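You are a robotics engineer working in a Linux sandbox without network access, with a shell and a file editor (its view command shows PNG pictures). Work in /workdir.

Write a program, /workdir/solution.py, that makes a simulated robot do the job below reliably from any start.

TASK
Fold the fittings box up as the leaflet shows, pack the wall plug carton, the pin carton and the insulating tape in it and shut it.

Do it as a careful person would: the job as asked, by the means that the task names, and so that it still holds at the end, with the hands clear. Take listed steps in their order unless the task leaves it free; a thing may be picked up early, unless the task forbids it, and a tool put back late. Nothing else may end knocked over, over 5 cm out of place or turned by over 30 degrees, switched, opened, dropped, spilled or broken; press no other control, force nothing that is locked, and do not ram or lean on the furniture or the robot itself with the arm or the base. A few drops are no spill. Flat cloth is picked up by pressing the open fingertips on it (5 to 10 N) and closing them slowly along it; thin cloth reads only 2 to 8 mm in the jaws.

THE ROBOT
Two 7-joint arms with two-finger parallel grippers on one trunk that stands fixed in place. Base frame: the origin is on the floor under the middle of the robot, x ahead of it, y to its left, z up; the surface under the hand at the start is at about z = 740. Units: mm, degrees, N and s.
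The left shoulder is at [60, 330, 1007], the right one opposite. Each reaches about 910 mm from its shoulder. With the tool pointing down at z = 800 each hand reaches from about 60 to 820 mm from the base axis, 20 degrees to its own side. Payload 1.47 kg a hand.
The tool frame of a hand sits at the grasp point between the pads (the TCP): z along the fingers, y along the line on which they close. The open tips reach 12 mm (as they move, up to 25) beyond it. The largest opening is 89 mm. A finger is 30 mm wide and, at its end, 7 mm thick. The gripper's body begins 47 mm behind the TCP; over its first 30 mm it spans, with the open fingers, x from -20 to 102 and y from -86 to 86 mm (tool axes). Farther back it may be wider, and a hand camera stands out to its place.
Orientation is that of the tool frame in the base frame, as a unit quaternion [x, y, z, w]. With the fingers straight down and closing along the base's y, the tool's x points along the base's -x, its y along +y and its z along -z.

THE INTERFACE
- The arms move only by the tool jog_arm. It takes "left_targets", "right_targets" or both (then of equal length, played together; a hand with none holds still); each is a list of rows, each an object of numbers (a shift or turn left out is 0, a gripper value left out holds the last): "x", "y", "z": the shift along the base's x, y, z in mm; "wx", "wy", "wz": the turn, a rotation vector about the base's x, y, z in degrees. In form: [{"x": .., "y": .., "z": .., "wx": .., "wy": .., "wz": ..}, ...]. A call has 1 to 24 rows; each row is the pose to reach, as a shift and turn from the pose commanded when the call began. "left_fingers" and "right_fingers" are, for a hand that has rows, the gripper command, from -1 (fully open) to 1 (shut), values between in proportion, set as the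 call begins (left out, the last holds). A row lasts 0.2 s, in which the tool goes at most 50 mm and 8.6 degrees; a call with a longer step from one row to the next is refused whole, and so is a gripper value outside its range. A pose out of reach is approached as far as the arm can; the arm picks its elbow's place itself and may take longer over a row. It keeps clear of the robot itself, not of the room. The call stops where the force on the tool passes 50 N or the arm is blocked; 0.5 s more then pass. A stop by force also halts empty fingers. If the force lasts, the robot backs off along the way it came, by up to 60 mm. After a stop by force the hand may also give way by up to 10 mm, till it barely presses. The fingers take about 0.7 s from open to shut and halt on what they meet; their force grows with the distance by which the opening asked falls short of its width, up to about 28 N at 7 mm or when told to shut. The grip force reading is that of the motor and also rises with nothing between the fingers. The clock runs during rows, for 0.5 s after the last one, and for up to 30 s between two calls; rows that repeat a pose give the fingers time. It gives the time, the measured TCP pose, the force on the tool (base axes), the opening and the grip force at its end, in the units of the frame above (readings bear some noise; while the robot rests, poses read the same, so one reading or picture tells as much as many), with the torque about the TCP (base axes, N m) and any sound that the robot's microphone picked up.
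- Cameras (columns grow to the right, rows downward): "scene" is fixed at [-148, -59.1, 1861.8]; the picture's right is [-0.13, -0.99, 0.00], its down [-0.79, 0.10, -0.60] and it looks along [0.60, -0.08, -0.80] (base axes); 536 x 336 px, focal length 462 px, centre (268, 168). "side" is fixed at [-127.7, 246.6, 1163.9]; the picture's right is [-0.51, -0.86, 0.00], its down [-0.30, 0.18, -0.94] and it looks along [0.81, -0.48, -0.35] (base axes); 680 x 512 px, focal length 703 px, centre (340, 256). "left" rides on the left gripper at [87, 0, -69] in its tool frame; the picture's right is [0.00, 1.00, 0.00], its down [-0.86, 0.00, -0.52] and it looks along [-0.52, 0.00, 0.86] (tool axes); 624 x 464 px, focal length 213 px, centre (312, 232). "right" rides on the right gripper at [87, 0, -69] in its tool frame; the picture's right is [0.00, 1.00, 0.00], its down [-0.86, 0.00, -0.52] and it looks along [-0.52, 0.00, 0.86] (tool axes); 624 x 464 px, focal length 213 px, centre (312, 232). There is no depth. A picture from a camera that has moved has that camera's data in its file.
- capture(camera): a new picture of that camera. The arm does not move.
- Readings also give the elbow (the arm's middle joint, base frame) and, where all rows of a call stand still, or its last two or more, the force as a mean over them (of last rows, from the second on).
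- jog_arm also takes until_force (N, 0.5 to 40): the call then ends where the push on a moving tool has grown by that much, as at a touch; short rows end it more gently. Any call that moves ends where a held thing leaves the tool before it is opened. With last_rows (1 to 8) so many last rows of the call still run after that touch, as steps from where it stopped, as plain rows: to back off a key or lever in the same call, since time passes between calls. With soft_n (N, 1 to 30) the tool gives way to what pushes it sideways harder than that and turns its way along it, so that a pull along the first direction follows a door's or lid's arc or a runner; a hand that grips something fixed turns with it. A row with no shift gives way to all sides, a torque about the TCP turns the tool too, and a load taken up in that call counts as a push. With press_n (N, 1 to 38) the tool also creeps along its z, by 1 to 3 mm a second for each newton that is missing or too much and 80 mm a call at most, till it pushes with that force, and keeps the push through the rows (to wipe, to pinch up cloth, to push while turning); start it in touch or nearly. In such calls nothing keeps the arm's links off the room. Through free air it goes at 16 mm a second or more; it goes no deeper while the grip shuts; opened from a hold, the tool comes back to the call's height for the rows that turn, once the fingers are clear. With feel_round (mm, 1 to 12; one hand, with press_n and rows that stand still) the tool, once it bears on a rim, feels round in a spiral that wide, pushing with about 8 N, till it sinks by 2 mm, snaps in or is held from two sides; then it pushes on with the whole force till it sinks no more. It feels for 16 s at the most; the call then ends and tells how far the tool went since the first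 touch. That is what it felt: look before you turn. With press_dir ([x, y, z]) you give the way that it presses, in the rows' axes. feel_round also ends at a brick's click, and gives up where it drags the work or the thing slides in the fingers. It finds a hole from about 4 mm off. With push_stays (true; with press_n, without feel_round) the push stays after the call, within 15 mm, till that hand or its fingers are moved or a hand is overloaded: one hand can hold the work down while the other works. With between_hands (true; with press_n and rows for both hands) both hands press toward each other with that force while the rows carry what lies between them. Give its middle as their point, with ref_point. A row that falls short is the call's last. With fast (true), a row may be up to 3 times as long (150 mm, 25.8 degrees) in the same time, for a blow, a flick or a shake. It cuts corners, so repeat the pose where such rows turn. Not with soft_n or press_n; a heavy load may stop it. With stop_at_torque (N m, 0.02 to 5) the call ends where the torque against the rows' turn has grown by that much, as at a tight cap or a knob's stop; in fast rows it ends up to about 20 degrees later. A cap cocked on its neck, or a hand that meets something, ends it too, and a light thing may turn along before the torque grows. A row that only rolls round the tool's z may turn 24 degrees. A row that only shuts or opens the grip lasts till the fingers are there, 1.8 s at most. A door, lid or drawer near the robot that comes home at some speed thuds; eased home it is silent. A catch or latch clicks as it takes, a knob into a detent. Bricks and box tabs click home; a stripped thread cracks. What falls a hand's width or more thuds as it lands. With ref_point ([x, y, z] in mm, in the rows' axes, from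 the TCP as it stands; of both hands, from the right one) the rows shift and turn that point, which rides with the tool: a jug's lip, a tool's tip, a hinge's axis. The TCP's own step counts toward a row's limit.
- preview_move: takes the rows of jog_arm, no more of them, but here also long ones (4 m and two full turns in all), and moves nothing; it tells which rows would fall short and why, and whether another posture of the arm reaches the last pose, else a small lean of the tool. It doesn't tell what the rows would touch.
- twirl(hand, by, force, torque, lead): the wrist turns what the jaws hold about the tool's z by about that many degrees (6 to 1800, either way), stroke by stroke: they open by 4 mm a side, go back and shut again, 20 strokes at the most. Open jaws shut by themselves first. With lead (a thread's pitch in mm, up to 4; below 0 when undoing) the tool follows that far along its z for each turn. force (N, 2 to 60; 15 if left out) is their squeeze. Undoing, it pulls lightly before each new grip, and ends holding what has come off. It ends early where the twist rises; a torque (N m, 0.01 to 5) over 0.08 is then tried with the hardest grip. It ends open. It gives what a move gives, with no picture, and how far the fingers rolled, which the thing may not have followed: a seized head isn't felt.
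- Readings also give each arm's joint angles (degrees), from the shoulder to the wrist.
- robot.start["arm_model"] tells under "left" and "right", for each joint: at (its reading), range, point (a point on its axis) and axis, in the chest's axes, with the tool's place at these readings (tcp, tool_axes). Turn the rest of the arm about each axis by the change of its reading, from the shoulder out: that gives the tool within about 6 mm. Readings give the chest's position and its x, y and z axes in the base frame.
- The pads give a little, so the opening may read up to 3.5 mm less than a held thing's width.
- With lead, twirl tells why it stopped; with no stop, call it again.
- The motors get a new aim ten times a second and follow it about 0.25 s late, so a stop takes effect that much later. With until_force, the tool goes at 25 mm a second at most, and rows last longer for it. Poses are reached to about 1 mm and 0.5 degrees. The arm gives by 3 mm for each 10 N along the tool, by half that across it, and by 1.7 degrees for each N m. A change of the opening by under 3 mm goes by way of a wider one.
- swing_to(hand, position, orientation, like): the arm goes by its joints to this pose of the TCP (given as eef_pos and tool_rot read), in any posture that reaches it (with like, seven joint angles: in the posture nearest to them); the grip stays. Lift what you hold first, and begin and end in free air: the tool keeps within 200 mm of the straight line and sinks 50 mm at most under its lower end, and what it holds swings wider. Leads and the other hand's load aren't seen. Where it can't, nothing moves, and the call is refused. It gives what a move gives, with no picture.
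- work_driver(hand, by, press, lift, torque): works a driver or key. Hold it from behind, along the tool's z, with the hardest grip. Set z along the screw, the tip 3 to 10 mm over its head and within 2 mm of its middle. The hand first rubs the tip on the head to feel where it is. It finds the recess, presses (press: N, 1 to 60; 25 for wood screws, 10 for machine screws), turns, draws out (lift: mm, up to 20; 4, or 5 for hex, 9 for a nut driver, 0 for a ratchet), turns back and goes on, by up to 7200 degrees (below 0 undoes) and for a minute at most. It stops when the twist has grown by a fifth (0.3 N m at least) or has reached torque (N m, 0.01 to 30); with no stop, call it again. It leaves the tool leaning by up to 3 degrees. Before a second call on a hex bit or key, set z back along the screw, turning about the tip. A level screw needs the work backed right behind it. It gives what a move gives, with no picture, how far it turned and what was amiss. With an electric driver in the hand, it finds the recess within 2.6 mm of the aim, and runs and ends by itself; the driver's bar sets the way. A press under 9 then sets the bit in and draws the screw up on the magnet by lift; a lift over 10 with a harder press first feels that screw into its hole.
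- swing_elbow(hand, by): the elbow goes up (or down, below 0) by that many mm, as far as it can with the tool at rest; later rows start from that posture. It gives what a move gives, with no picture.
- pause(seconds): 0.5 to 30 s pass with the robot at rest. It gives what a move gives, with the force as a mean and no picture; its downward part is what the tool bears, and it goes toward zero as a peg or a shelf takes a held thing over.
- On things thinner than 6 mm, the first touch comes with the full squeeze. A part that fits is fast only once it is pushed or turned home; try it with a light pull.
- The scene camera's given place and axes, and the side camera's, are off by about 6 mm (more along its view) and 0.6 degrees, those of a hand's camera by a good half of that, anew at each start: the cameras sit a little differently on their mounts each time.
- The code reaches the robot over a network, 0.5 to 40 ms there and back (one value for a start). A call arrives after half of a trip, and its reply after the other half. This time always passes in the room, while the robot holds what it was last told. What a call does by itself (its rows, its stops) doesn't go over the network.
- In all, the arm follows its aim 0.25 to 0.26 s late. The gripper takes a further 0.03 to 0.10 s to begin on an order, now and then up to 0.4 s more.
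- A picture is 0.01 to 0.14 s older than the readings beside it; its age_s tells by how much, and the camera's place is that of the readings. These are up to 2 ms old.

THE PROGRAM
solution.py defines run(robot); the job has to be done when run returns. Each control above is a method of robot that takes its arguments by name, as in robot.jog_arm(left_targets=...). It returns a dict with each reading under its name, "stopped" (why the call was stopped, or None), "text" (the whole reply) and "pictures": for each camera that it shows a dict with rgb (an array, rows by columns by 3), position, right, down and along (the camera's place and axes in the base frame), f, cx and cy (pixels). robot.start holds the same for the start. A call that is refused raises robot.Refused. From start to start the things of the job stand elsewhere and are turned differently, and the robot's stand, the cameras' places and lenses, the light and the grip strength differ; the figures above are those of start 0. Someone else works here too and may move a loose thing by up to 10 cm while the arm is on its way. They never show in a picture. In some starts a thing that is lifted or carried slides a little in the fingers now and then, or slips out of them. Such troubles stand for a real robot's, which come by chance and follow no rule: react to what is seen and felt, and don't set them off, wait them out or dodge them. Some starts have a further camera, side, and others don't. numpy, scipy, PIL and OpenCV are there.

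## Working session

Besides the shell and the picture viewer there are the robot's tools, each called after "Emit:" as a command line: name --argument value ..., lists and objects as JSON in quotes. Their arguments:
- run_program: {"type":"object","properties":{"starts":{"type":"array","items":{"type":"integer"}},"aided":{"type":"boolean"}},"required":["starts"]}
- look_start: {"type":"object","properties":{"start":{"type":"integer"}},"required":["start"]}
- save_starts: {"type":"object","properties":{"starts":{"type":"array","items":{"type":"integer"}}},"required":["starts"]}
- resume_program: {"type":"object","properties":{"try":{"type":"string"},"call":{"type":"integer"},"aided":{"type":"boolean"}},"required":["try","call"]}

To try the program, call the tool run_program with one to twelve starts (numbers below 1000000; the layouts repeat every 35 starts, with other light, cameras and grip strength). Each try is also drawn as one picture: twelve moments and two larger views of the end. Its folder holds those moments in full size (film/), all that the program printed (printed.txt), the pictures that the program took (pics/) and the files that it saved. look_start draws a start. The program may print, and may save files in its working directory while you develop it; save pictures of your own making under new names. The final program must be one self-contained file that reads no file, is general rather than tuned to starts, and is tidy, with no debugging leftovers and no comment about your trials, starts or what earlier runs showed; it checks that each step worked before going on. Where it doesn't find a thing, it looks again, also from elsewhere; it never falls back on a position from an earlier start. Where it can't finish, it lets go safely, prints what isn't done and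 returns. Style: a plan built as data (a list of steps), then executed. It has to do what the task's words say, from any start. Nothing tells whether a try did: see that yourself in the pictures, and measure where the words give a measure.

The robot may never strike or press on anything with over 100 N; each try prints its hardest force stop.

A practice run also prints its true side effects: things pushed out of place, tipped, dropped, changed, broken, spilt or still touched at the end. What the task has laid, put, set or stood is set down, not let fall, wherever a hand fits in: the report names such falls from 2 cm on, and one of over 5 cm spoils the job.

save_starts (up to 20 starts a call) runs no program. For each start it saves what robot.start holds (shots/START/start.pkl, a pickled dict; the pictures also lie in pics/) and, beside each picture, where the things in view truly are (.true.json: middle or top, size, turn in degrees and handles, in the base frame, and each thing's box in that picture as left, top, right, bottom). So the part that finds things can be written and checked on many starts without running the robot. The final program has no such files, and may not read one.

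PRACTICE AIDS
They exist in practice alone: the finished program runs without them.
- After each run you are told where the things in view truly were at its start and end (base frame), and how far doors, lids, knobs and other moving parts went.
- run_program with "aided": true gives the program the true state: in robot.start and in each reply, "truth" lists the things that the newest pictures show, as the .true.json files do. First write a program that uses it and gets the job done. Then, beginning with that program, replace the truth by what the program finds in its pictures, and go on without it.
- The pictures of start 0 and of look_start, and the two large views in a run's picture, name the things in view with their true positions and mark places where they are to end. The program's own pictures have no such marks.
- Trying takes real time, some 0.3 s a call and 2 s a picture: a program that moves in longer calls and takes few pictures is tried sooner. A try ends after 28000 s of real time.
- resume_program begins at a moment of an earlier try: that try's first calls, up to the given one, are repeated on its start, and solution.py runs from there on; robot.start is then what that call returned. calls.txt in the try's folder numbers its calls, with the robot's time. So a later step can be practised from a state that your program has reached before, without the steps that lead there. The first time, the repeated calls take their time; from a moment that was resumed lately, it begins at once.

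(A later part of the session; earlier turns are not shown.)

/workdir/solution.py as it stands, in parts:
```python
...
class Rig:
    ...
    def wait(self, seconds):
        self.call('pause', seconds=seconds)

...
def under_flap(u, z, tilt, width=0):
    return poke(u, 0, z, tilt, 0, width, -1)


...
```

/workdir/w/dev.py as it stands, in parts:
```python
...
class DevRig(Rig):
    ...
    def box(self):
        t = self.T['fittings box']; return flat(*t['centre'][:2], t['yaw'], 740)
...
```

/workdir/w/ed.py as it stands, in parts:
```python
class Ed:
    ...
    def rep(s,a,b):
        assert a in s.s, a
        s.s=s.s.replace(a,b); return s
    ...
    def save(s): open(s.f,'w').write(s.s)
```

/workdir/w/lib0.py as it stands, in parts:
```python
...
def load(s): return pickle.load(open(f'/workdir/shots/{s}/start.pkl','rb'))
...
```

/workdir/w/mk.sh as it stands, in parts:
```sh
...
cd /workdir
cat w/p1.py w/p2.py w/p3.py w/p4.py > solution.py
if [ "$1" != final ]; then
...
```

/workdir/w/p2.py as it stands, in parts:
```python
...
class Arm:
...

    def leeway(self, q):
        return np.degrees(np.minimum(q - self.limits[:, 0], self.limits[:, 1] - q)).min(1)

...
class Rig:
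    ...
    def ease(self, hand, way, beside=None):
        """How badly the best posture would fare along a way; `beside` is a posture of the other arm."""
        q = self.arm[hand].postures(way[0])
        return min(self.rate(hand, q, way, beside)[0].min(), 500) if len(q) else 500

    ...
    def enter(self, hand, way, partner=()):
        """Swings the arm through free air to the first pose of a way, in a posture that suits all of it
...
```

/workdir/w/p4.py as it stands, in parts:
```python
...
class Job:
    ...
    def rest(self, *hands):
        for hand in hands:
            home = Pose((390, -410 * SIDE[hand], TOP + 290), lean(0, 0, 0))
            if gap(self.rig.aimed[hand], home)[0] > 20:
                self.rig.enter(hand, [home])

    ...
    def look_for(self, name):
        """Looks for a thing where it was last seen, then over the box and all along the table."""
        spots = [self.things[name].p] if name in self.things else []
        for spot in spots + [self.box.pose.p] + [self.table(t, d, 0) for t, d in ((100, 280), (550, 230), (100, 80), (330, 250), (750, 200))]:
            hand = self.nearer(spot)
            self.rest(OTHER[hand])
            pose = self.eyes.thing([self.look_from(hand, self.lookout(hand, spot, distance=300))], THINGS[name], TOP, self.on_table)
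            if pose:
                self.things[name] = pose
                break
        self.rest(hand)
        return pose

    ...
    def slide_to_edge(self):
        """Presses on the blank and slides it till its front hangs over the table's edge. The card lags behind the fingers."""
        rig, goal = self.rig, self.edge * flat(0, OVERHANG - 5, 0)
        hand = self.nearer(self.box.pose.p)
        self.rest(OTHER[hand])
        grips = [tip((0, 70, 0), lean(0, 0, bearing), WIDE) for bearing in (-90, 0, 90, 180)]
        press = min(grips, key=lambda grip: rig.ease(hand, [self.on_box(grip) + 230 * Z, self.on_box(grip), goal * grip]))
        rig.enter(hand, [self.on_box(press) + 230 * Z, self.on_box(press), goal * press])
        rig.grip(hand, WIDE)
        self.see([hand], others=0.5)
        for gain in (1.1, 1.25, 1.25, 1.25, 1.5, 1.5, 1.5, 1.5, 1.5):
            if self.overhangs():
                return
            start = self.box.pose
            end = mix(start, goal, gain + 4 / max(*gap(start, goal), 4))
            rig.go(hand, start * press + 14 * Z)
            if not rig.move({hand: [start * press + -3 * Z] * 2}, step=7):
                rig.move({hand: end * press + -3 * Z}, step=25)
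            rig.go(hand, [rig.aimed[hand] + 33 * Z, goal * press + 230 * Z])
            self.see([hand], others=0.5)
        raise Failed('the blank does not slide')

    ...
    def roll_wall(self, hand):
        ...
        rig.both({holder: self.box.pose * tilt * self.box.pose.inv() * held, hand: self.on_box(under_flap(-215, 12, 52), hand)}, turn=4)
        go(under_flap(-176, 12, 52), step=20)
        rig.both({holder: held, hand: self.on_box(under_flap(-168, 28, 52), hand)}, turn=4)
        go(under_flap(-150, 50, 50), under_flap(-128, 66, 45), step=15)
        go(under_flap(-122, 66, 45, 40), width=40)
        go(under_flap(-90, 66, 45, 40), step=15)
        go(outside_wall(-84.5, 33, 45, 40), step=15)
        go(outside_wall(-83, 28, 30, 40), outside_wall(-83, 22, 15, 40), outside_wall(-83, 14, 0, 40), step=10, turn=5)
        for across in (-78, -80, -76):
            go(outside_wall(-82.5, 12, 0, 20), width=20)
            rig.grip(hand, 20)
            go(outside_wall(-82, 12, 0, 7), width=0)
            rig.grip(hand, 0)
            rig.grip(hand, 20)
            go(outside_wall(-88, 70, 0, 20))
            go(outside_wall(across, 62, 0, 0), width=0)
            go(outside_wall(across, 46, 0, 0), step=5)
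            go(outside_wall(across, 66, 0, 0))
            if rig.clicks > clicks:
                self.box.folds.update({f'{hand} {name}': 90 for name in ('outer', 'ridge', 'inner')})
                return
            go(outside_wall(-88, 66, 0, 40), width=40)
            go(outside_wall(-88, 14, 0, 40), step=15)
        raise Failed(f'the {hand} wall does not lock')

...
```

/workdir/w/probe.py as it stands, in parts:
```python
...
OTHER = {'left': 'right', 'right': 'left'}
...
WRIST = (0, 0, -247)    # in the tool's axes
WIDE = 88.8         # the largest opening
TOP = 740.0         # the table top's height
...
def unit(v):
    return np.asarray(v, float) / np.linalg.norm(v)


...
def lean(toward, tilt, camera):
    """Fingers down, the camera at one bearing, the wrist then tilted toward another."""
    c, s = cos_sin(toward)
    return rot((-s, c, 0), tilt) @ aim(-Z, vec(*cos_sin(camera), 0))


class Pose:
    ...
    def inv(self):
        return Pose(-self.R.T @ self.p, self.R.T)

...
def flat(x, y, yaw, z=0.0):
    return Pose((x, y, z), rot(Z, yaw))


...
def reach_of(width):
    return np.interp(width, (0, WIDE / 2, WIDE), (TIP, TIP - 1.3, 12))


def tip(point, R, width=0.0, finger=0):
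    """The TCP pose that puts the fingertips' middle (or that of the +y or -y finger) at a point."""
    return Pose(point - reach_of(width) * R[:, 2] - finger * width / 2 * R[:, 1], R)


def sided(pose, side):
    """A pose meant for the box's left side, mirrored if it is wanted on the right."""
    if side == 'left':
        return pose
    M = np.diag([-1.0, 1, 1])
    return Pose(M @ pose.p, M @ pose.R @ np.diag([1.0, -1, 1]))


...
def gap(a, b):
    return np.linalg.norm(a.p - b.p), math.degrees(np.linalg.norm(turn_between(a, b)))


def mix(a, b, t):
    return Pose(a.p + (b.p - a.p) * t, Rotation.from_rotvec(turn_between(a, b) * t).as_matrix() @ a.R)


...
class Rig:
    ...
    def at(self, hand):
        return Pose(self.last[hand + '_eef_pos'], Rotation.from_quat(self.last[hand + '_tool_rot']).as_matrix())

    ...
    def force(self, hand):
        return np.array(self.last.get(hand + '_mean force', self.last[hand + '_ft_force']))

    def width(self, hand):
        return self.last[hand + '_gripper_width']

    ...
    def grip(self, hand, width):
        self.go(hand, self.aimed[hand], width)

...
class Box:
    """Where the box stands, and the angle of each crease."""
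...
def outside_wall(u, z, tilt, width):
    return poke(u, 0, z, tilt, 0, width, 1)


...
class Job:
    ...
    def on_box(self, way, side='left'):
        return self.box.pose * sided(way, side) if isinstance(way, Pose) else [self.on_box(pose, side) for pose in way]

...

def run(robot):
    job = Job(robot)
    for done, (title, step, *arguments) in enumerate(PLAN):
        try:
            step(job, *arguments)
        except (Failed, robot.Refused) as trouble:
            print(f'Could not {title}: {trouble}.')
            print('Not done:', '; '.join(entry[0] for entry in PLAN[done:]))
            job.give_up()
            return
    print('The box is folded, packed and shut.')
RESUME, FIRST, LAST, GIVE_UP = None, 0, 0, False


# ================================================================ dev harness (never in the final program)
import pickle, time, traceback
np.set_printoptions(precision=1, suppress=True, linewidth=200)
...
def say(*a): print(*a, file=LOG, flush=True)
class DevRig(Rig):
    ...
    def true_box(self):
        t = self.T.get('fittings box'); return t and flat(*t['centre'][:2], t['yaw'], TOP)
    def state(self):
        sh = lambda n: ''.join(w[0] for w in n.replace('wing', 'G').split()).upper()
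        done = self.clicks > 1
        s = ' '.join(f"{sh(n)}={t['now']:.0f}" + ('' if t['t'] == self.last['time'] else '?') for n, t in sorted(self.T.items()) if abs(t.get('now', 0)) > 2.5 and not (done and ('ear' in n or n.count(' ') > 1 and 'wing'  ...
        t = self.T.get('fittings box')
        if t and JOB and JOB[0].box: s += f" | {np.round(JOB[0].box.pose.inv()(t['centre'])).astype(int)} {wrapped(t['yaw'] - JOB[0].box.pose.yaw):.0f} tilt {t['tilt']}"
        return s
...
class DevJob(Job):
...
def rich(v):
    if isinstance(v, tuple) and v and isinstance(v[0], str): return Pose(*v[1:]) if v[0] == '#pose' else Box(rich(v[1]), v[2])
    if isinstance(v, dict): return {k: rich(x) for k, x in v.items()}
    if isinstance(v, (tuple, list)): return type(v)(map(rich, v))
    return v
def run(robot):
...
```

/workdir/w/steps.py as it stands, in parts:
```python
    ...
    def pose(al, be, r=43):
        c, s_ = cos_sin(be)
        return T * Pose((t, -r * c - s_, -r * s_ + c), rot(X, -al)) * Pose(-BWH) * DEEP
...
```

Emit:
resume_program --try "064_start2004" --call 116 --aided true

```text
start 2004: the program ran to its end; ended at 210 s after 3 calls; force stops 0; side effects: fit box left front ear is still touched; fit box lid is still touched; fit box left dust is still touched; fit box left back ear is still touched; fit box right inner is still touched; picture: runs/069_start2004/film.png
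truly, at the start (base frame, mm): fittings box middle [527.0, -83.0, 741.0], turned -84.0 degrees; wall plug carton middle [575.0, 154.0, 749.0], turned 127.0 degrees; fittings box inside top [531.0, -82.0, 742.0], turned -84.0 degrees; pin carton middle [837.0, -288.0, 748.0], turned 122.0 degrees; insulating tape middle [513.0, 270.0, 748.0], turned -80.0 degrees; fittings box right inner wall middle [545.0, -245.0, 741.0], turned to -0.0 degrees (shut 90.0, open 0.0); fittings box right wall top middle [542.0, -217.0, 741.0], turned to -0.0 degrees (shut 90.0, open 0.0); fittings box right outer wall middle [539.0, -189.0, 741.0], turned to -0.0 degrees (shut 90.0, open 0.0); fittings box right front ear middle [466.0, -189.0, 741.0], turned to -0.0 degrees (shut 90.0, open 0.0); fittings box right back ear middle [611.0, -173.0, 741.0], turned to 0.0 degrees (shut 90.0, open 0.0); fittings box left inner wall middle [509.0, 79.0, 741.0], turned to -0.0 degrees (shut 90.0, open 0.0); fittings box right lid wing middle [686.0, -157.0, 741.0], turned to 0.0 degrees (shut 90.0, open 0.0); fittings box left wall top middle [512.0, 52.0, 741.0], turned to -0.0 degrees (shut 90.0, open 0.0); fittings box front wall middle [454.0, -91.0, 741.0], turned to 0.0 degrees (shut 90.0, open 0.0); fittings box left front ear middle [444.0, 8.0, 741.0], turned to -0.0 degrees (shut 90.0, open 0.0); fittings box back wall middle [601.0, -75.0, 741.0], turned to -0.0 degrees (shut 90.0, open 0.0)
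truly, at the end (base frame, mm): fittings box middle [470.0, -98.0, 741.0], turned -70.0 degrees; wall plug carton middle [575.0, 154.0, 749.0], turned 127.0 degrees; fittings box inside top [474.0, -97.0, 742.0], turned -70.0 degrees; pin carton middle [837.0, -288.0, 748.0], turned 122.0 degrees; insulating tape middle [513.0, 270.0, 748.0], turned -80.0 degrees; fittings box right wall top middle [497.0, -172.0, 794.0], turned to 63.6 degrees (shut 90.0, open 0.0); fittings box left back ear middle [469.0, -15.0, 765.0], turned to 90.3 degrees (shut 90.0, open 0.0); fittings box left front ear middle [417.0, -35.0, 765.0], turned to 90.3 degrees (shut 90.0, open 0.0); fittings box right inner wall middle [488.0, -147.0, 802.0], turned to 9.0 degrees (shut 90.0, open 0.0); fittings box right outer wall middle [498.0, -174.0, 767.0], turned to 90.7 degrees (shut 90.0, open 0.0); fittings box left outer wall middle [433.0, 2.0, 741.0], turned to 1.0 degrees (shut 90.0, open 0.0); fittings box right front ear middle [470.0, -179.0, 765.0], turned to 98.0 degrees (shut 90.0, open 0.0); fittings box right back ear middle [523.0, -159.0, 765.0], turned to 99.8 degrees (shut 90.0, open 0.0); fittings box left wall top middle [424.0, 29.0, 742.0], turned to -0.0 degrees (shut 90.0, open 0.0); fittings box right lid wing middle [554.0, -165.0, 841.0], turned to 0.3 degrees (shut 90.0, open 0.0); fittings box left lid wing middle [491.0, 7.0, 841.0], turned to -0.5 degrees (shut 90.0, open 0.0)
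truly, parts that move: fittings box right inner wall turns from 90 (shut) to 0 (open) degrees: -0 at the start, -0 to 9 on the way, 9 at the end; fittings box right wall top turns from 90 (shut) to 0 (open) degrees: -0 at the start, -0 to 64.4 on the way, 63.6 at the end; fittings box right outer wall turns from 90 (shut) to 0 (open) degrees: -0 at the start, -0 to 90.7 on the way, 90.7 at the end; fittings box right front ear turns from 90 (shut) to 0 (open) degrees: -0 at the start, -0 to 98 on the way, 98 at the end; fittings box right back ear turns from 90 (shut) to 0 (open) degrees: 0 at the start, 0 to 99.8 on the way, 99.8 at the end; fittings box left inner wall turns from 90 (shut) to 0 (open) degrees: -0 at the start, -0 to -0 on the way, -0 at the end; fittings box right lid wing turns from 90 (shut) to 0 (open) degrees: 0 at the start, 0 to 0.3 on the way, 0.3 at the end; fittings box left wall top turns from 90 (shut) to 0 (open) degrees: -0 at the start, -0 to -0 on the way, -0 at the end
```

```bash
cd /workdir; python3 - <<'E'
s=open('w/probe.py').read()
i=s.rindex('def run(robot):')
head=s[:i]+'''def setup(robot, nominal):
    st = rich(pickle.load(open('/workdir/runs/065_start2004/state_11.pkl', 'rb')))
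    class Again:
        Refused = robot.Refused
        start = {**st['rig']['last'], 'arm_model': st['model'], **robot.start}
        def __getattr__(s, k): return getattr(robot, k)
    job = DevJob(Again()); JOB.append(job); g = job.rig; hand = 'right'
    job.box = Box(flat(468.9, -100.4, -69.24, TOP)); g.aimed[hand] = job.box.pose * sided(nominal, hand)
    def go(*way, width=None, **o):
        g.go(hand, job.on_box(way, hand), width, **o)
        t = g.true_box(); say(g.state(), 'tip', t.inv()(g.at(hand)(0, 0, reach_of(g.width(hand)))), g.force(hand).round(), g.width(hand), g.force('left').round())
    return job, g, hand, go
'''
open('w/probe_head.py','w').write(head)
open('solution.py','w').write(head+'''def run(robot):
    job, g, hand, go = setup(robot, outside_wall(-84.5, 33, 45, 40))
    go(outside_wall(-84, 36, 45, 40), width=40)
    go(outside_wall(-84, 50, 25, 40), outside_wall(-84, 48, 10, 40), outside_wall(-83, 44, 0, 40), step=10, turn=5)
    go(outside_wall(-83, 30, 0, 40), step=10)
    go(outside_wall(-83, 14, 0, 40), step=10)
    go(outside_wall(-82.5, 14, 0, 20), width=20)
    g.grip(hand, 20)
    go(outside_wall(-82, 14, 0, 7), width=0)
    g.grip(hand, 0)
    for z in (12, 10, 8, 6, 4):
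        go(outside_wall(-82, z, 0, 7))
    go(outside_wall(-82, 12, 0, 7))
    go(outside_wall(-82, 12, 0, 7), width=20)
    go(outside_wall(-88, 70, 0, 20))
''')
E
python3 -m py_compile solution.py
```

```text
(no output)
```

Emit:
resume_program --try "064_start2004" --call 116 --aided true

```text
start 2004: the program ran to its end; ended at 224 s after 16 calls; force stops 0; side effects: fit box left front ear is still touched; fit box lid is still touched; fit box left dust is still touched; fit box left back ear is still touched; picture: runs/070_start2004/film.png
truly, at the start (base frame, mm): fittings box middle [527.0, -83.0, 741.0], turned -84.0 degrees; wall plug carton middle [575.0, 154.0, 749.0], turned 127.0 degrees; fittings box inside top [531.0, -82.0, 742.0], turned -84.0 degrees; pin carton middle [837.0, -288.0, 748.0], turned 122.0 degrees; insulating tape middle [513.0, 270.0, 748.0], turned -80.0 degrees; fittings box right inner wall middle [545.0, -245.0, 741.0], turned to -0.0 degrees (shut 90.0, open 0.0); fittings box right wall top middle [542.0, -217.0, 741.0], turned to -0.0 degrees (shut 90.0, open 0.0); fittings box right outer wall middle [539.0, -189.0, 741.0], turned to -0.0 degrees (shut 90.0, open 0.0); fittings box right front ear middle [466.0, -189.0, 741.0], turned to -0.0 degrees (shut 90.0, open 0.0); fittings box right back ear middle [611.0, -173.0, 741.0], turned to 0.0 degrees (shut 90.0, open 0.0); fittings box left inner wall middle [509.0, 79.0, 741.0], turned to -0.0 degrees (shut 90.0, open 0.0); fittings box right lid wing middle [686.0, -157.0, 741.0], turned to 0.0 degrees (shut 90.0, open 0.0); fittings box left wall top middle [512.0, 52.0, 741.0], turned to -0.0 degrees (shut 90.0, open 0.0);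 fittings box front wall middle [454.0, -91.0, 741.0], turned to 0.0 degrees (shut 90.0, open 0.0); fittings box left front ear middle [444.0, 8.0, 741.0], turned to -0.0 degrees (shut 90.0, open 0.0); fittings box back wall middle [601.0, -75.0, 741.0], turned to -0.0 degrees (shut 90.0, open 0.0)
truly, at the end (base frame, mm): fittings box middle [471.0, -99.0, 741.0], turned -69.0 degrees; wall plug carton middle [575.0, 154.0, 749.0], turned 127.0 degrees; fittings box inside top [475.0, -97.0, 742.0], turned -69.0 degrees; pin carton middle [837.0, -288.0, 748.0], turned 122.0 degrees; insulating tape middle [513.0, 270.0, 748.0], turned -80.0 degrees; fittings box left back ear middle [470.0, -15.0, 766.0], turned to 89.9 degrees (shut 90.0, open 0.0); fittings box left front ear middle [418.0, -35.0, 766.0], turned to 89.8 degrees (shut 90.0, open 0.0); fittings box right wall top middle [499.0, -172.0, 794.0], turned to 78.9 degrees (shut 90.0, open 0.0); fittings box left outer wall middle [434.0, 1.0, 741.0], turned to 0.9 degrees (shut 90.0, open 0.0); fittings box right lid wing middle [556.0, -165.0, 841.0], turned to 0.3 degrees (shut 90.0, open 0.0); fittings box right inner wall middle [498.0, -170.0, 769.0], turned to 100.2 degrees (shut 90.0, open 0.0); fittings box left wall top middle [424.0, 28.0, 742.0], turned to -0.0 degrees (shut 90.0, open 0.0); fittings box right outer wall middle [500.0, -174.0, 767.0], turned to 89.5 degrees (shut 90.0, open 0.0); fittings box right front ear middle [473.0, -182.0, 766.0], turned to 89.5 degrees (shut 90.0, open 0.0); fittings box right back ear middle [525.0, -162.0, 766.0], turned to 89.5 degrees (shut 90.0, open 0.0); fittings box left lid wing middle [492.0, 7.0, 841.0], turned to -0.5 degrees (shut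 90.0, open 0.0)
truly, parts that move: fittings box right inner wall turns from 90 (shut) to 0 (open) degrees: -0 at the start, -0 to 106.9 on the way, 100.2 at the end; fittings box right wall top turns from 90 (shut) to 0 (open) degrees: -0 at the start, -0 to 102.8 on the way, 78.9 at the end; fittings box right outer wall turns from 90 (shut) to 0 (open) degrees: -0 at the start, -0 to 90.7 on the way, 89.5 at the end; fittings box right front ear turns from 90 (shut) to 0 (open) degrees: -0 at the start, -0 to 98 on the way, 89.5 at the end; fittings box right back ear turns from 90 (shut) to 0 (open) degrees: 0 at the start, 0 to 99.8 on the way, 89.5 at the end; fittings box left inner wall turns from 90 (shut) to 0 (open) degrees: -0 at the start, -0 to -0 on the way, -0 at the end; fittings box right lid wing turns from 90 (shut) to 0 (open) degrees: 0 at the start, 0 to 0.3 on the way, 0.3 at the end; fittings box left wall top turns from 90 (shut) to 0 (open) degrees: -0 at the start, -0 to -0 on the way, -0 at the end
```

```bash
cd /workdir; cat runs/070_start2004/log.txt | sed 's/BW.*RBE/RBE/'
```

```text
LBE=90 LFE=90 RBE=100 RFE=98 RIW=8 ROW=91 RWT=60 | [-2  2  1] -1 tilt 0 tip [70.5 -0.2 50. ] [1. 0. 0.] 39.9 [1. 1. 5.]
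LBE=90 LFE=90 RBE=100 RFE=96 RIW=10 ROW=90 RWT=97 | [-1  2  1] -1 tilt 0 tip [62.6 -1.1 44.2] [-0.  0.  0.] 39.9 [-2. -0.  5.]
FW=90 LBE=90 LFE=90 RBE=98 RFE=96 RIW=22 ROW=91 RWT=102 | [-1  2  1] -1 tilt 0 tip [62.1 -1.8 30.5] [0. 1. 0.] 39.9 [-1.  0.  4.]
RBE=96 RFE=96 RIW=38 ROW=91 RWT=103 | [-1  2  1] -1 tilt 0 tip [63.2 -2.5 13.8] [-2. -1.  2.] 39.9 [0. 1. 4.]
RBE=94 RFE=94 RIW=58 ROW=90 RWT=103 | [-1  2  1] 0 tilt 0 tip [71.3 -2.7 13.7] [-1.  2. -1.] 19.9 [0. 1. 5.]
RBE=90 RFE=90 RIW=107 ROW=90 RWT=73 | [-1  2  1] 0 tilt 0 tip [79.  -2.6 15.1] [-1. -2.  0.] 6.2 [ 1. -1.  5.]
RBE=90 RFE=90 RIW=107 ROW=90 RWT=73 | [-1  2  1] 0 tilt 0 tip [78.7 -2.5 15.1] [-2. -3.  5.] 6.2 [0. 0. 4.]
RBE=90 RFE=90 RIW=107 ROW=90 RWT=73 | [0 3 1] 0 tilt 0 tip [78.3 -3.2 15.1] [-6. -4. 12.] 6.2 [ 1. -0.  5.]
RBE=90 RFE=90 RIW=107 ROW=90 RWT=74 | [0 3 1] 0 tilt 0 tip [78.3 -2.9 15.2] [-6. -5. 14.] 6.2 [1. 1. 5.]
RBE=90 RFE=90 RIW=107 ROW=90 RWT=74 | [0 3 1] 0 tilt 0 tip [78.3 -2.7 15.2] [-7. -5. 19.] 6.2 [ 1. -0.  4.]
   [13] force right [-9.4 -5.8 23.6]
RBE=90 RFE=90 RIW=106 ROW=90 RWT=74 | [0 3 1] 0 tilt 0 tip [78.3 -2.6 15.1] [-9. -6. 24.] 6.2 [1. 0. 4.]
RBE=90 RFE=90 RIW=106 ROW=90 RWT=74 | [0 3 1] 0 tilt 0 tip [78.2 -2.5 15.2] [ 0. -3.  6.] 6.2 [0. 1. 5.]
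RBE=90 RFE=90 RIW=101 ROW=90 RWT=78 | [0 3 1] 0 tilt 0 tip [78.1 -2.7 15.6] [ 0. -0. -0.] 20.6 [0. 1. 5.]
RBE=90 RFE=90 RIW=100 ROW=90 RWT=79 | [-1  2  1] 0 tilt 0 tip [76.5 -2.  69.4] [-1.  0. -1.] 20.6 [2. 1. 5.]
```

```bash
cd /workdir; cat w/probe_head.py > solution.py; cat >> solution.py <<'E'
def run(robot):
    job, g, hand, go = setup(robot, outside_wall(-84.5, 33, 45, 40))
    for w in (30, 24, 20, 17):
        go(outside_wall(-84.5, 33, 45, w), width=w)
    go(outside_wall(-84.5, 33, 45, 20), width=20)
    go(outside_wall(-83.5, 29, 30, 20), step=10, turn=5)
    go(outside_wall(-83, 22, 15, 20), step=10, turn=5)
    go(outside_wall(-82.5, 12, 0, 20), step=10, turn=5)
    say('pop out')
    go(outside_wall(-88, 14, 0, 40), width=40)
    go(outside_wall(-88, 110, 0, 40))
    g.wait(3)
    go(under_flap(-170, 110, 45, 40))
    go(under_flap(-170, 66, 45, 40))
    go(under_flap(-122, 66, 45, 40), step=15)
    go(under_flap(-90, 66, 45, 40), step=15)
    go(outside_wall(-84.5, 33, 45, 40), step=15)
    for w in (24, 20, 17):
        go(outside_wall(-84.5, 33, 45, w), width=w)
    go(outside_wall(-84.5, 33, 45, 20), width=20)
    go(outside_wall(-83.5, 29, 30, 20), outside_wall(-83, 22, 15, 20), outside_wall(-82.5, 12, 0, 20), step=10, turn=5)
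    go(outside_wall(-82, 12, 0, 7), width=0)
    g.grip(hand, 0)
    g.grip(hand, 20)
    go(outside_wall(-88, 70, 0, 20))
    go(outside_wall(-78, 62, 0, 0), width=0)
    go(outside_wall(-78, 46, 0, 0), step=5)
    go(outside_wall(-78, 66, 0, 0))
E
python3 -m py_compile solution.py
```

```text
(no output)
```

Emit:
resume_program --try "064_start2004" --call 116 --aided true

```text
start 2004: the program ran to its end; ended at 245 s after 28 calls; force stops 0; side effects: fit box left front ear is still touched; fit box lid is still touched; fit box left dust is still touched; fit box left back ear is still touched; picture: runs/071_start2004/film.png
truly, at the start (base frame, mm): fittings box middle [527.0, -83.0, 741.0], turned -84.0 degrees; wall plug carton middle [575.0, 154.0, 749.0], turned 127.0 degrees; fittings box inside top [531.0, -82.0, 742.0], turned -84.0 degrees; pin carton middle [837.0, -288.0, 748.0], turned 122.0 degrees; insulating tape middle [513.0, 270.0, 748.0], turned -80.0 degrees; fittings box right inner wall middle [545.0, -245.0, 741.0], turned to -0.0 degrees (shut 90.0, open 0.0); fittings box right wall top middle [542.0, -217.0, 741.0], turned to -0.0 degrees (shut 90.0, open 0.0); fittings box right outer wall middle [539.0, -189.0, 741.0], turned to -0.0 degrees (shut 90.0, open 0.0); fittings box right front ear middle [466.0, -189.0, 741.0], turned to -0.0 degrees (shut 90.0, open 0.0); fittings box right back ear middle [611.0, -173.0, 741.0], turned to 0.0 degrees (shut 90.0, open 0.0); fittings box left inner wall middle [509.0, 79.0, 741.0], turned to -0.0 degrees (shut 90.0, open 0.0); fittings box right lid wing middle [686.0, -157.0, 741.0], turned to 0.0 degrees (shut 90.0, open 0.0); fittings box left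 wall top middle [512.0, 52.0, 741.0], turned to -0.0 degrees (shut 90.0, open 0.0); fittings box front wall middle [454.0, -91.0, 741.0], turned to 0.0 degrees (shut 90.0, open 0.0); fittings box left front ear middle [444.0, 8.0, 741.0], turned to -0.0 degrees (shut 90.0, open 0.0); fittings box back wall middle [601.0, -75.0, 741.0], turned to -0.0 degrees (shut 90.0, open 0.0)
truly, at the end (base frame, mm): fittings box middle [471.0, -99.0, 741.0], turned -69.0 degrees; wall plug carton middle [575.0, 154.0, 749.0], turned 127.0 degrees; fittings box inside top [475.0, -97.0, 742.0], turned -69.0 degrees; pin carton middle [837.0, -288.0, 748.0], turned 122.0 degrees; insulating tape middle [513.0, 270.0, 748.0], turned -80.0 degrees; fittings box left back ear middle [469.0, -16.0, 765.0], turned to 89.9 degrees (shut 90.0, open 0.0); fittings box left front ear middle [417.0, -35.0, 765.0], turned to 89.8 degrees (shut 90.0, open 0.0); fittings box right wall top middle [499.0, -173.0, 793.0], turned to 96.7 degrees (shut 90.0, open 0.0); fittings box left outer wall middle [433.0, 1.0, 741.0], turned to 0.9 degrees (shut 90.0, open 0.0); fittings box right lid wing middle [556.0, -165.0, 841.0], turned to 0.3 degrees (shut 90.0, open 0.0); fittings box right inner wall middle [498.0, -170.0, 767.0], turned to 82.4 degrees (shut 90.0, open 0.0); fittings box right outer wall middle [499.0, -175.0, 767.0], turned to 89.5 degrees (shut 90.0, open 0.0); fittings box left wall top middle [423.0, 28.0, 742.0], turned to -0.0 degrees (shut 90.0, open 0.0); fittings box right front ear middle [473.0, -182.0, 765.0], turned to 89.4 degrees (shut 90.0, open 0.0); fittings box right back ear middle [525.0, -163.0, 765.0], turned to 89.4 degrees (shut 90.0, open 0.0); fittings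 box left lid wing middle [491.0, 7.0, 841.0], turned to -0.5 degrees (shut 90.0, open 0.0)
truly, parts that move: fittings box right inner wall turns from 90 (shut) to 0 (open) degrees: -0 at the start, -0 to 105.4 on the way, 82.4 at the end; fittings box right wall top turns from 90 (shut) to 0 (open) degrees: -0 at the start, -0 to 102.5 on the way, 96.7 at the end; fittings box right outer wall turns from 90 (shut) to 0 (open) degrees: -0 at the start, -0 to 90.6 on the way, 89.5 at the end; fittings box right front ear turns from 90 (shut) to 0 (open) degrees: -0 at the start, -0 to 98 on the way, 89.4 at the end; fittings box right back ear turns from 90 (shut) to 0 (open) degrees: 0 at the start, 0 to 99.8 on the way, 89.4 at the end; fittings box left inner wall turns from 90 (shut) to 0 (open) degrees: -0 at the start, -0 to -0 on the way, -0 at the end; fittings box right lid wing turns from 90 (shut) to 0 (open) degrees: 0 at the start, 0 to 0.3 on the way, 0.3 at the end; fittings box left wall top turns from 90 (shut) to 0 (open) degrees: -0 at the start, -0 to -0 on the way, -0 at the end
```

```bash
cd /workdir; cat runs/071_start2004/log.txt | sed 's/^.*RBE/RBE/; s/| .*tip/tip/'
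```

```text
RBE=100 RFE=96 RIW=11 ROW=86 RWT=84 tip [74.5 -0.3 43.9] [1. 1. 1.] 30.3 [-1.  1.  5.]
RBE=91 RFE=91 RIW=43 ROW=85 RWT=74 tip [75.9 -0.7 41.8] [ 1. -1. -0.] 23.9 [-2.  2.  5.]
RBE=91 RFE=91 RIW=48 ROW=86 RWT=81 tip [76.1 -0.2 40.6] [ 0. -0.  2.] 20.8 [-1. -0.  4.]
RBE=89 RFE=89 RIW=62 ROW=87 RWT=77 tip [76.8 -0.3 39.7] [-0.  2.  2.] 19.3 [ 0. -1.  4.]
RBE=89 RFE=89 RIW=52 ROW=86 RWT=78 tip [77.  -0.2 40.4] [0. 1. 1.] 20.8 [0. 1. 3.]
RBE=89 RFE=89 RIW=57 ROW=88 RWT=86 tip [74.6 -1.2 34.3] [0. 0. 2.] 19.9 [-1. -1.  4.]
RBE=89 RFE=89 RIW=56 ROW=89 RWT=97 tip [73.1  0.  25.7] [-0.  0.  1.] 19.9 [ 1. -1.  3.]
RBE=89 RFE=89 RIW=62 ROW=89 RWT=100 tip [72.6 -1.2 12.2] [-0.  1. -0.] 19.9 [ 0. -1.  2.]
pop out
RBE=89 RFE=89 RIW=51 ROW=89 RWT=94 tip [68.4 -0.2 14.2] [-0.  0.  1.] 40.1 [0. 0. 5.]
RBE=89? RFE=89? RIW=31 ROW=89? RWT=94? tip [ 66.8  -0.8 108.6] [-0.  0. -0.] 40.1 [ 0. -0.  4.]
RBE=89? RFE=89? RIW=31 ROW=89? RWT=53 tip [182.7   0.9  95.9] [ 0.  0. -1.] 40.1 [-1.  0.  4.]
RBE=89? RFE=89? RIW=31 ROW=49 RWT=53 tip [182.4   0.1  51.2] [-0. -0.  0.] 40.1 [-0.  0.  5.]
RBE=89 RFE=89 RIW=31 ROW=49 RWT=53 tip [135.7  -0.6  50.5] [-0. -1. -0.] 40.1 [-1. -1.  4.]
RBE=89 RFE=89 RIW=32 ROW=54 RWT=57 tip [103.8  -0.7  50.9] [ 1. -0.  0.] 40.1 [-0.  0.  4.]
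RBE=89 RFE=89 RIW=32 ROW=87 RWT=53 tip [69.2 -1.5 46.8] [-0. -1. -0.] 40.1 [-0. -0.  5.]
RBE=90 RFE=90 RIW=41 ROW=88 RWT=74 tip [75.  -0.9 41.9] [ 0. -0.  1.] 24.5 [-1. -0.  5.]
RBE=90 RFE=90 RIW=56 ROW=87 RWT=80 tip [76.2 -1.  40.2] [ 0. -1.  1.] 19.7 [-1.  1.  5.]
RBE=89 RFE=89 RIW=59 ROW=87 RWT=80 tip [76.3 -1.  39.7] [-1.  2.  2.] 18.9 [-1. -1.  5.]
RBE=89 RFE=89 RIW=51 ROW=86 RWT=80 tip [76.1 -2.8 40.2] [-2.  0.  3.] 20.6 [0. 1. 4.]
RBE=90 RFE=90 RIW=58 ROW=90 RWT=102 tip [71.3 -1.9 12.7] [ 0. -1.  2.] 20.6 [0. 0. 5.]
RBE=89 RFE=89 RIW=105 ROW=90 RWT=75 tip [78.5 -2.9 12.8] [-2. -2.  6.] 6.5 [-1. -0.  4.]
RBE=89 RFE=89 RIW=98 ROW=90 RWT=81 tip [76.6 -2.4 69.4] [ 0.  0. -0.] 20.1 [-0.  1.  5.]
RBE=89 RFE=89 RIW=98 ROW=90 RWT=81 tip [76.6 -2.6 61.6] [-0. -0. -0.] 0.0 [0. 0. 4.]
   [27] heard: click
RBE=89 RFE=89 RIW=82 ROW=90 RWT=97 tip [76.5 -1.7 53.2] [-6. -2. 18.] 0.0 [ 1. -1.  4.]
RBE=89 RFE=89 RIW=82 ROW=90 RWT=97 tip [76.  -3.4 65.9] [-1. -0. -1.] 0.0 [-0.  0.  5.]
```

```bash
cd /workdir; cat w/probe_head.py > solution.py; cat >> solution.py <<'E'
def run(robot):
    job, g, hand, go = setup(robot, outside_wall(-84.5, 33, 45, 40))
    say('break the inner crease')
    go(outside_wall(-84.5, 33, 45, 24), width=24)
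    go(outside_wall(-84.5, 33, 45, 17), width=17)
    go(outside_wall(-84.5, 33, 45, 40), width=40)
    for w in (20, 14):
        go(outside_wall(-83, 30, 30, 40), outside_wall(-83, 28, 15, 40), outside_wall(-83, 28, 0, 40), step=10, turn=5)
        go(outside_wall(-82.5, 28, 0, w), width=w)
        g.grip(hand, w)
        go(outside_wall(-82.5, 12, 0, w), step=8)
        if w == 20:
            say('pop out')
            go(outside_wall(-88, 14, 0, 40), width=40)
            go(outside_wall(-88, 110, 0, 40))
            go(outside_wall(-78, 110, 0, 0), under_flap(-170, 110, 45), under_flap(-170, 66, 45), width=0)
            go(under_flap(-122, 66, 45, 40), width=40)
            go(under_flap(-90, 66, 45, 40), step=15)
            go(outside_wall(-84.5, 33, 45, 40), step=15)
    go(outside_wall(-82, 12, 0, 7), width=0)
    g.grip(hand, 0)
    g.grip(hand, 20)
    go(outside_wall(-88, 70, 0, 20))
    go(outside_wall(-78, 62, 0, 0), width=0)
    go(outside_wall(-78, 46, 0, 0), step=5)
    go(outside_wall(-78, 66, 0, 0))
E
python3 -m py_compile solution.py
```

```text
(no output)
```

Emit:
resume_program --try "064_start2004" --call 116 --aided true

```text
start 2004: the program crashed; ended at 238 s after 23 calls; force stops 0; side effects: fit box left front ear is still touched; fit box lid is still touched; fit box left dust is still touched; fit box left back ear is still touched; picture: runs/072_start2004/film.png
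truly, at the start (base frame, mm): fittings box middle [527.0, -83.0, 741.0], turned -84.0 degrees; wall plug carton middle [575.0, 154.0, 749.0], turned 127.0 degrees; fittings box inside top [531.0, -82.0, 742.0], turned -84.0 degrees; pin carton middle [837.0, -288.0, 748.0], turned 122.0 degrees; insulating tape middle [513.0, 270.0, 748.0], turned -80.0 degrees; fittings box right inner wall middle [545.0, -245.0, 741.0], turned to -0.0 degrees (shut 90.0, open 0.0); fittings box right wall top middle [542.0, -217.0, 741.0], turned to -0.0 degrees (shut 90.0, open 0.0); fittings box right outer wall middle [539.0, -189.0, 741.0], turned to -0.0 degrees (shut 90.0, open 0.0); fittings box right front ear middle [466.0, -189.0, 741.0], turned to -0.0 degrees (shut 90.0, open 0.0); fittings box right back ear middle [611.0, -173.0, 741.0], turned to 0.0 degrees (shut 90.0, open 0.0); fittings box left inner wall middle [509.0, 79.0, 741.0], turned to -0.0 degrees (shut 90.0, open 0.0); fittings box right lid wing middle [686.0, -157.0, 741.0], turned to 0.0 degrees (shut 90.0, open 0.0); fittings box left wall top middle [512.0, 52.0, 741.0], turned to -0.0 degrees (shut 90.0, open 0.0); fittings box front wall middle [454.0, -91.0, 741.0], turned to 0.0 degrees (shut 90.0, open 0.0); fittings box left front ear middle [444.0, 8.0, 741.0], turned to -0.0 degrees (shut 90.0, open 0.0); fittings box back wall middle [601.0, -75.0, 741.0], turned to -0.0 degrees (shut 90.0, open 0.0)
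truly, at the end (base frame, mm): fittings box middle [471.0, -99.0, 741.0], turned -70.0 degrees; wall plug carton middle [575.0, 154.0, 749.0], turned 127.0 degrees; fittings box inside top [474.0, -97.0, 742.0], turned -70.0 degrees; pin carton middle [837.0, -288.0, 748.0], turned 122.0 degrees; insulating tape middle [513.0, 270.0, 748.0], turned -80.0 degrees; fittings box right wall top middle [498.0, -173.0, 793.0], turned to 84.0 degrees (shut 90.0, open 0.0); fittings box right inner wall middle [497.0, -170.0, 768.0], turned to 95.2 degrees (shut 90.0, open 0.0); fittings box right outer wall middle [499.0, -175.0, 767.0], turned to 89.5 degrees (shut 90.0, open 0.0); fittings box left back ear middle [469.0, -16.0, 766.0], turned to 90.2 degrees (shut 90.0, open 0.0); fittings box left front ear middle [417.0, -35.0, 765.0], turned to 90.1 degrees (shut 90.0, open 0.0); fittings box right back ear middle [524.0, -163.0, 766.0], turned to 89.4 degrees (shut 90.0, open 0.0); fittings box right front ear middle [472.0, -182.0, 766.0], turned to 89.4 degrees (shut 90.0, open 0.0); fittings box left outer wall middle [433.0, 1.0, 741.0], turned to 0.9 degrees (shut 90.0, open 0.0); fittings box left wall top middle [423.0, 28.0, 742.0], turned to -0.0 degrees (shut 90.0, open 0.0); fittings box right lid wing middle [555.0, -165.0, 841.0], turned to 0.3 degrees (shut 90.0, open 0.0); fittings box left lid wing middle [491.0, 7.0, 841.0], turned to -0.6 degrees (shut 90.0, open 0.0)
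truly, parts that move: fittings box right inner wall turns from 90 (shut) to 0 (open) degrees: -0 at the start, -0 to 95.9 on the way, 95.2 at the end; fittings box right wall top turns from 90 (shut) to 0 (open) degrees: -0 at the start, -0 to 101.6 on the way, 84 at the end; fittings box right outer wall turns from 90 (shut) to 0 (open) degrees: -0 at the start, -0 to 90.6 on the way, 89.5 at the end; fittings box right front ear turns from 90 (shut) to 0 (open) degrees: -0 at the start, -0 to 98 on the way, 89.4 at the end; fittings box right back ear turns from 90 (shut) to 0 (open) degrees: 0 at the start, 0 to 99.8 on the way, 89.4 at the end; fittings box left inner wall turns from 90 (shut) to 0 (open) degrees: -0 at the start, -0 to -0 on the way, -0 at the end; fittings box right lid wing turns from 90 (shut) to 0 (open) degrees: 0 at the start, 0 to 0.3 on the way, 0.3 at the end; fittings box left wall top turns from 90 (shut) to 0 (open) degrees: -0 at the start, -0 to -0 on the way, -0 at the end
Traceback (most recent call last):
  File "solution.py", line 1899, in run
    g.grip(hand, 20)
    ~~~~~~^^^^^^^^^^
  File "solution.py", line 338, in grip
    self.go(hand, self.aimed[hand], width)
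    ~~~~~~~^^^^^^^^^^^^^^^^^^^^^^^^^^^^^^^
  File "solution.py", line 335, in go
    self.both({hand: way}, None if width is None else {hand: width}, **options)
    ~~~~~~~~~^^^^^^^^^^^^^^^^^^^^^^^^^^^^^^^^^^^^^^^^^^^^^^^^^^^^^^^^^^^^^^^^^^
  File "solution.py", line 332, in both
    raise Failed(stopped)
<run_path>.Failed: the right arm fell short
```

```bash
cd /workdir; cat runs/072_start2004/log.txt | sed 's/^.*RBE/RBE/; s/| .*tip/tip/'
```

```text
break the inner crease
RBE=98 RFE=96 RIW=10 ROW=86 RWT=95 tip [75.2  0.1 42.4] [0. 2. 3.] 24.3 [-1.  1.  6.]
RBE=91 RFE=91 RIW=56 ROW=87 RWT=82 tip [76.4  0.1 40.2] [-0.  2.  3.] 18.7 [-1.  0.  4.]
RBE=91 RFE=91 RIW=28 ROW=86 RWT=57 tip [69.3 -1.5 47. ] [0. 0. 0.] 40.6 [ 0. -0.  4.]
RBE=91 RFE=91 RIW=42 ROW=88 RWT=87 tip [63.  -0.1 28.3] [1. 0. 1.] 40.6 [ 0. -0.  5.]
RBE=90 RFE=90 RIW=55 ROW=89 RWT=97 tip [72.6 -1.  28. ] [ 0.  2. -1.] 19.8 [-1.  0.  5.]
RBE=90 RFE=90 RIW=62 ROW=89 RWT=101 tip [72.8 -1.9 13.2] [ 0.  1. -0.] 19.4 [-0.  1.  4.]
pop out
RBE=90 RFE=90 RIW=49 ROW=89 RWT=96 tip [67.7 -1.2 15. ] [-1.  1. -0.] 40.0 [0. 0. 4.]
RBE=90? RFE=90? RIW=29 ROW=89? RWT=96? tip [ 67.8  -2.4 108.8] [-0.  0.  0.] 39.5 [ 0. -1.  5.]
RBE=90? RFE=90? RIW=29 ROW=50 RWT=55 tip [169.6  -0.1  66.1] [-0.  2. -0.] 0.0 [ 0. -0.  5.]
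RBE=90? RFE=90 RIW=29 ROW=50 RWT=55 tip [136.6  -1.3  53. ] [-1. -1. -0.] 40.0 [ 0. -0.  5.]
RBE=90 RFE=90 RIW=30 ROW=54 RWT=58 tip [103.2  -1.4  51.2] [ 0. -0.  1.] 40.0 [-0. -1.  4.]
RBE=90 RFE=90 RIW=30 ROW=86 RWT=56 tip [70.  -1.9 46.4] [ 1. -0. -0.] 40.0 [-0.  1.  4.]
RBE=90 RFE=90 RIW=42 ROW=90 RWT=85 tip [61.6 -0.3 28.9] [ 1. -0.  1.] 40.0 [ 0. -1.  3.]
RBE=90 RFE=90 RIW=66 ROW=90 RWT=97 tip [74.8 -1.1 28.8] [ 0. -1.  2.] 14.0 [-0.  0.  5.]
   [16] stopped: stopped in row 1 (right hand): the held thing left the tool; the commanded pose is now the 1.8 15.2
RBE=90 RFE=90 RIW=61 ROW=90 RWT=102 tip [73.5  1.1 20.2] [-3.  0. 15.] 16.7 [ 0. -2. -0.]
RBE=89 RFE=89 RIW=76 ROW=89 RWT=91 tip [74.7  1.2 20. ] [-6.  2. 16.] 14.5 [ 1. -1.  0.]
```

```bash
cd /workdir/w; cp p2.py p2_064.py; cp p4.py p4_064.py; cat ed.py | head -20; python3 - <<'E'
from ed import Ed
e=Ed('p2.py')
e.rep('''    def leeway(self, q):''','''    def within_reach(self, pose):
        """A pose, drawn level toward the shoulder if the arm would be nearly straight there."""
        out = pose(WRIST) - self.shoulder
        excess = np.linalg.norm(out[:2]) - math.sqrt(670 ** 2 - out[2] ** 2)
        return pose + -max(excess, 0) * unit(out * (1, 1, 0))

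    def leeway(self, q):''')
e.save()
e=Ed('p4.py')
e.rep('''        self.rest(OTHER[hand])
        grips = [tip((0, 70, 0), lean(0, 0, bearing), WIDE) for bearing in (-90, 0, 90, 180)]
        press = min(grips, key=lambda grip: rig.ease(hand, [self.on_box(grip) + 230 * Z, self.on_box(grip), goal * grip]))
        rig.enter(hand, [self.on_box(press) + 230 * Z, self.on_box(press), goal * press])
''','''        within_reach = rig.arm[hand].within_reach

        def way(grip):
            return [within_reach(pose) for pose in (self.on_box(grip) + 230 * Z, self.on_box(grip), goal * grip)]

        self.rest(OTHER[hand])
        grips = [tip((0, 70, 0), lean(0, 0, bearing), WIDE) for bearing in (-90, 0, 90, 180)]
        grip = min(grips, key=lambda grip: rig.ease(hand, way(grip)))
        rig.enter(hand, way(grip))
''')
e.rep('''            end = mix(start, goal, gain + 4 / max(*gap(start, goal), 4))
''','''            end = mix(start, goal, gain + 4 / max(*gap(start, goal), 4))
            press = start.inv() * within_reach(start * grip)
''')
e.rep('''goal * press + 230 * Z])''','''within_reach(goal * grip + 230 * Z)])''')
e.rep('''        go(under_flap(-122, 66, 45, 40), width=40)
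        go(under_flap(-90, 66, 45, 40), step=15)
        go(outside_wall(-84.5, 33, 45, 40), step=15)
        go(outside_wall(-83, 28, 30, 40), outside_wall(-83, 22, 15, 40), outside_wall(-83, 14, 0, 40), step=10, turn=5)
        for across in (-78, -80, -76):
''','''        for across in (-78, -80, -76):
            go(under_flap(-122, 66, 45, 40), width=40)
            go(under_flap(-90, 66, 45, 40), step=15)
            go(outside_wall(-84.5, 33, 45, 40), step=15)
            go(outside_wall(-83, 30, 30, 40), outside_wall(-83, 28, 15, 40), outside_wall(-83, 28, 0, 40), step=10, turn=5)
            go(outside_wall(-83, 28, 0, 25), width=25)
            go(outside_wall(-83, 28, 0, 25), outside_wall(-83, 14, 0, 25), step=8)      # this stroke draws the ridge flat
''')
e.rep('''            go(outside_wall(-88, 66, 0, 40), width=40)
            go(outside_wall(-88, 14, 0, 40), step=15)
''','''            go(outside_wall(-85, 100, 10, 0), under_flap(-170, 110, 45), under_flap(-170, 66, 45))
''')
e.save()
E
cat flt.sh mall.sh; export OMP_NUM_THREADS=1; timeout 560 ./mall.sh "-n" 3 21 | sh flt.sh
```

```text
class Ed:
    def __init__(s,f): s.f='/workdir/w/'+f; s.s=open(s.f).read()
    def rep(s,a,b):
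        assert a in s.s, a
        s.s=s.s.replace(a,b); return s
    def cut(s,a,b,new):
        i=s.s.index(a); j=s.s.index(b,i); s.s=s.s[:i]+new+s.s[j:]; return s
    def save(s): open(s.f,'w').write(s.s)
sed -E 's/ [lr]J7=[0-9]//g; s/ [lr]base=[-0-9]*//g; s/ park\/[0-9]s//g; s/ pack[0-4]?[0-9][lr][-+]1\/-?[0-9]+//g; s/ P[lr][0-9]{2}\b//g; s/ pack300//g; s/<[0-9]+> +(<|sim)/\1/g; s/<[0-9]+> +(<|sim)/\1/g; s/<[0-9]+> +(<|sim)/\1/g; s/ +/ /g'
#!/bin/bash
# mall.sh "flags" N..   (two processes)
cd /workdir/w; export OMP_NUM_THREADS=1 OPENBLAS_NUM_THREADS=1; f=$1; shift
printf '%s\n' "$@" | xargs -P2 -I{} python3 m4.py {} $f 2>&1
#3 E 535,25,-91 W 535,25,-91 C 535,-5,-87 e360 [54, 25, 161] <4> park/10s [ins l0 w52 167,145>105,125] <5> Pr164 <10> Pr139 <11> Pr110 <15> [wal l25 w70 109,294>185,205] <16> pack146r+1/24 [pin r25 w36 631,238>645,85] sim 413 cpu 51
#21 E 535,25,-91 W 535,25,-91 C 535,-5,-87 e300 [53, 25, 163] <2> [ins l25 w52 126,159>45,225] <5> Pr166 <10> Pr113 <15> pack95l-1/-41 [wal l25 w70 111,267>125,125] <16> park/21s [pin r25 w60 608,254>565,205] sim 421 cpu 63
```

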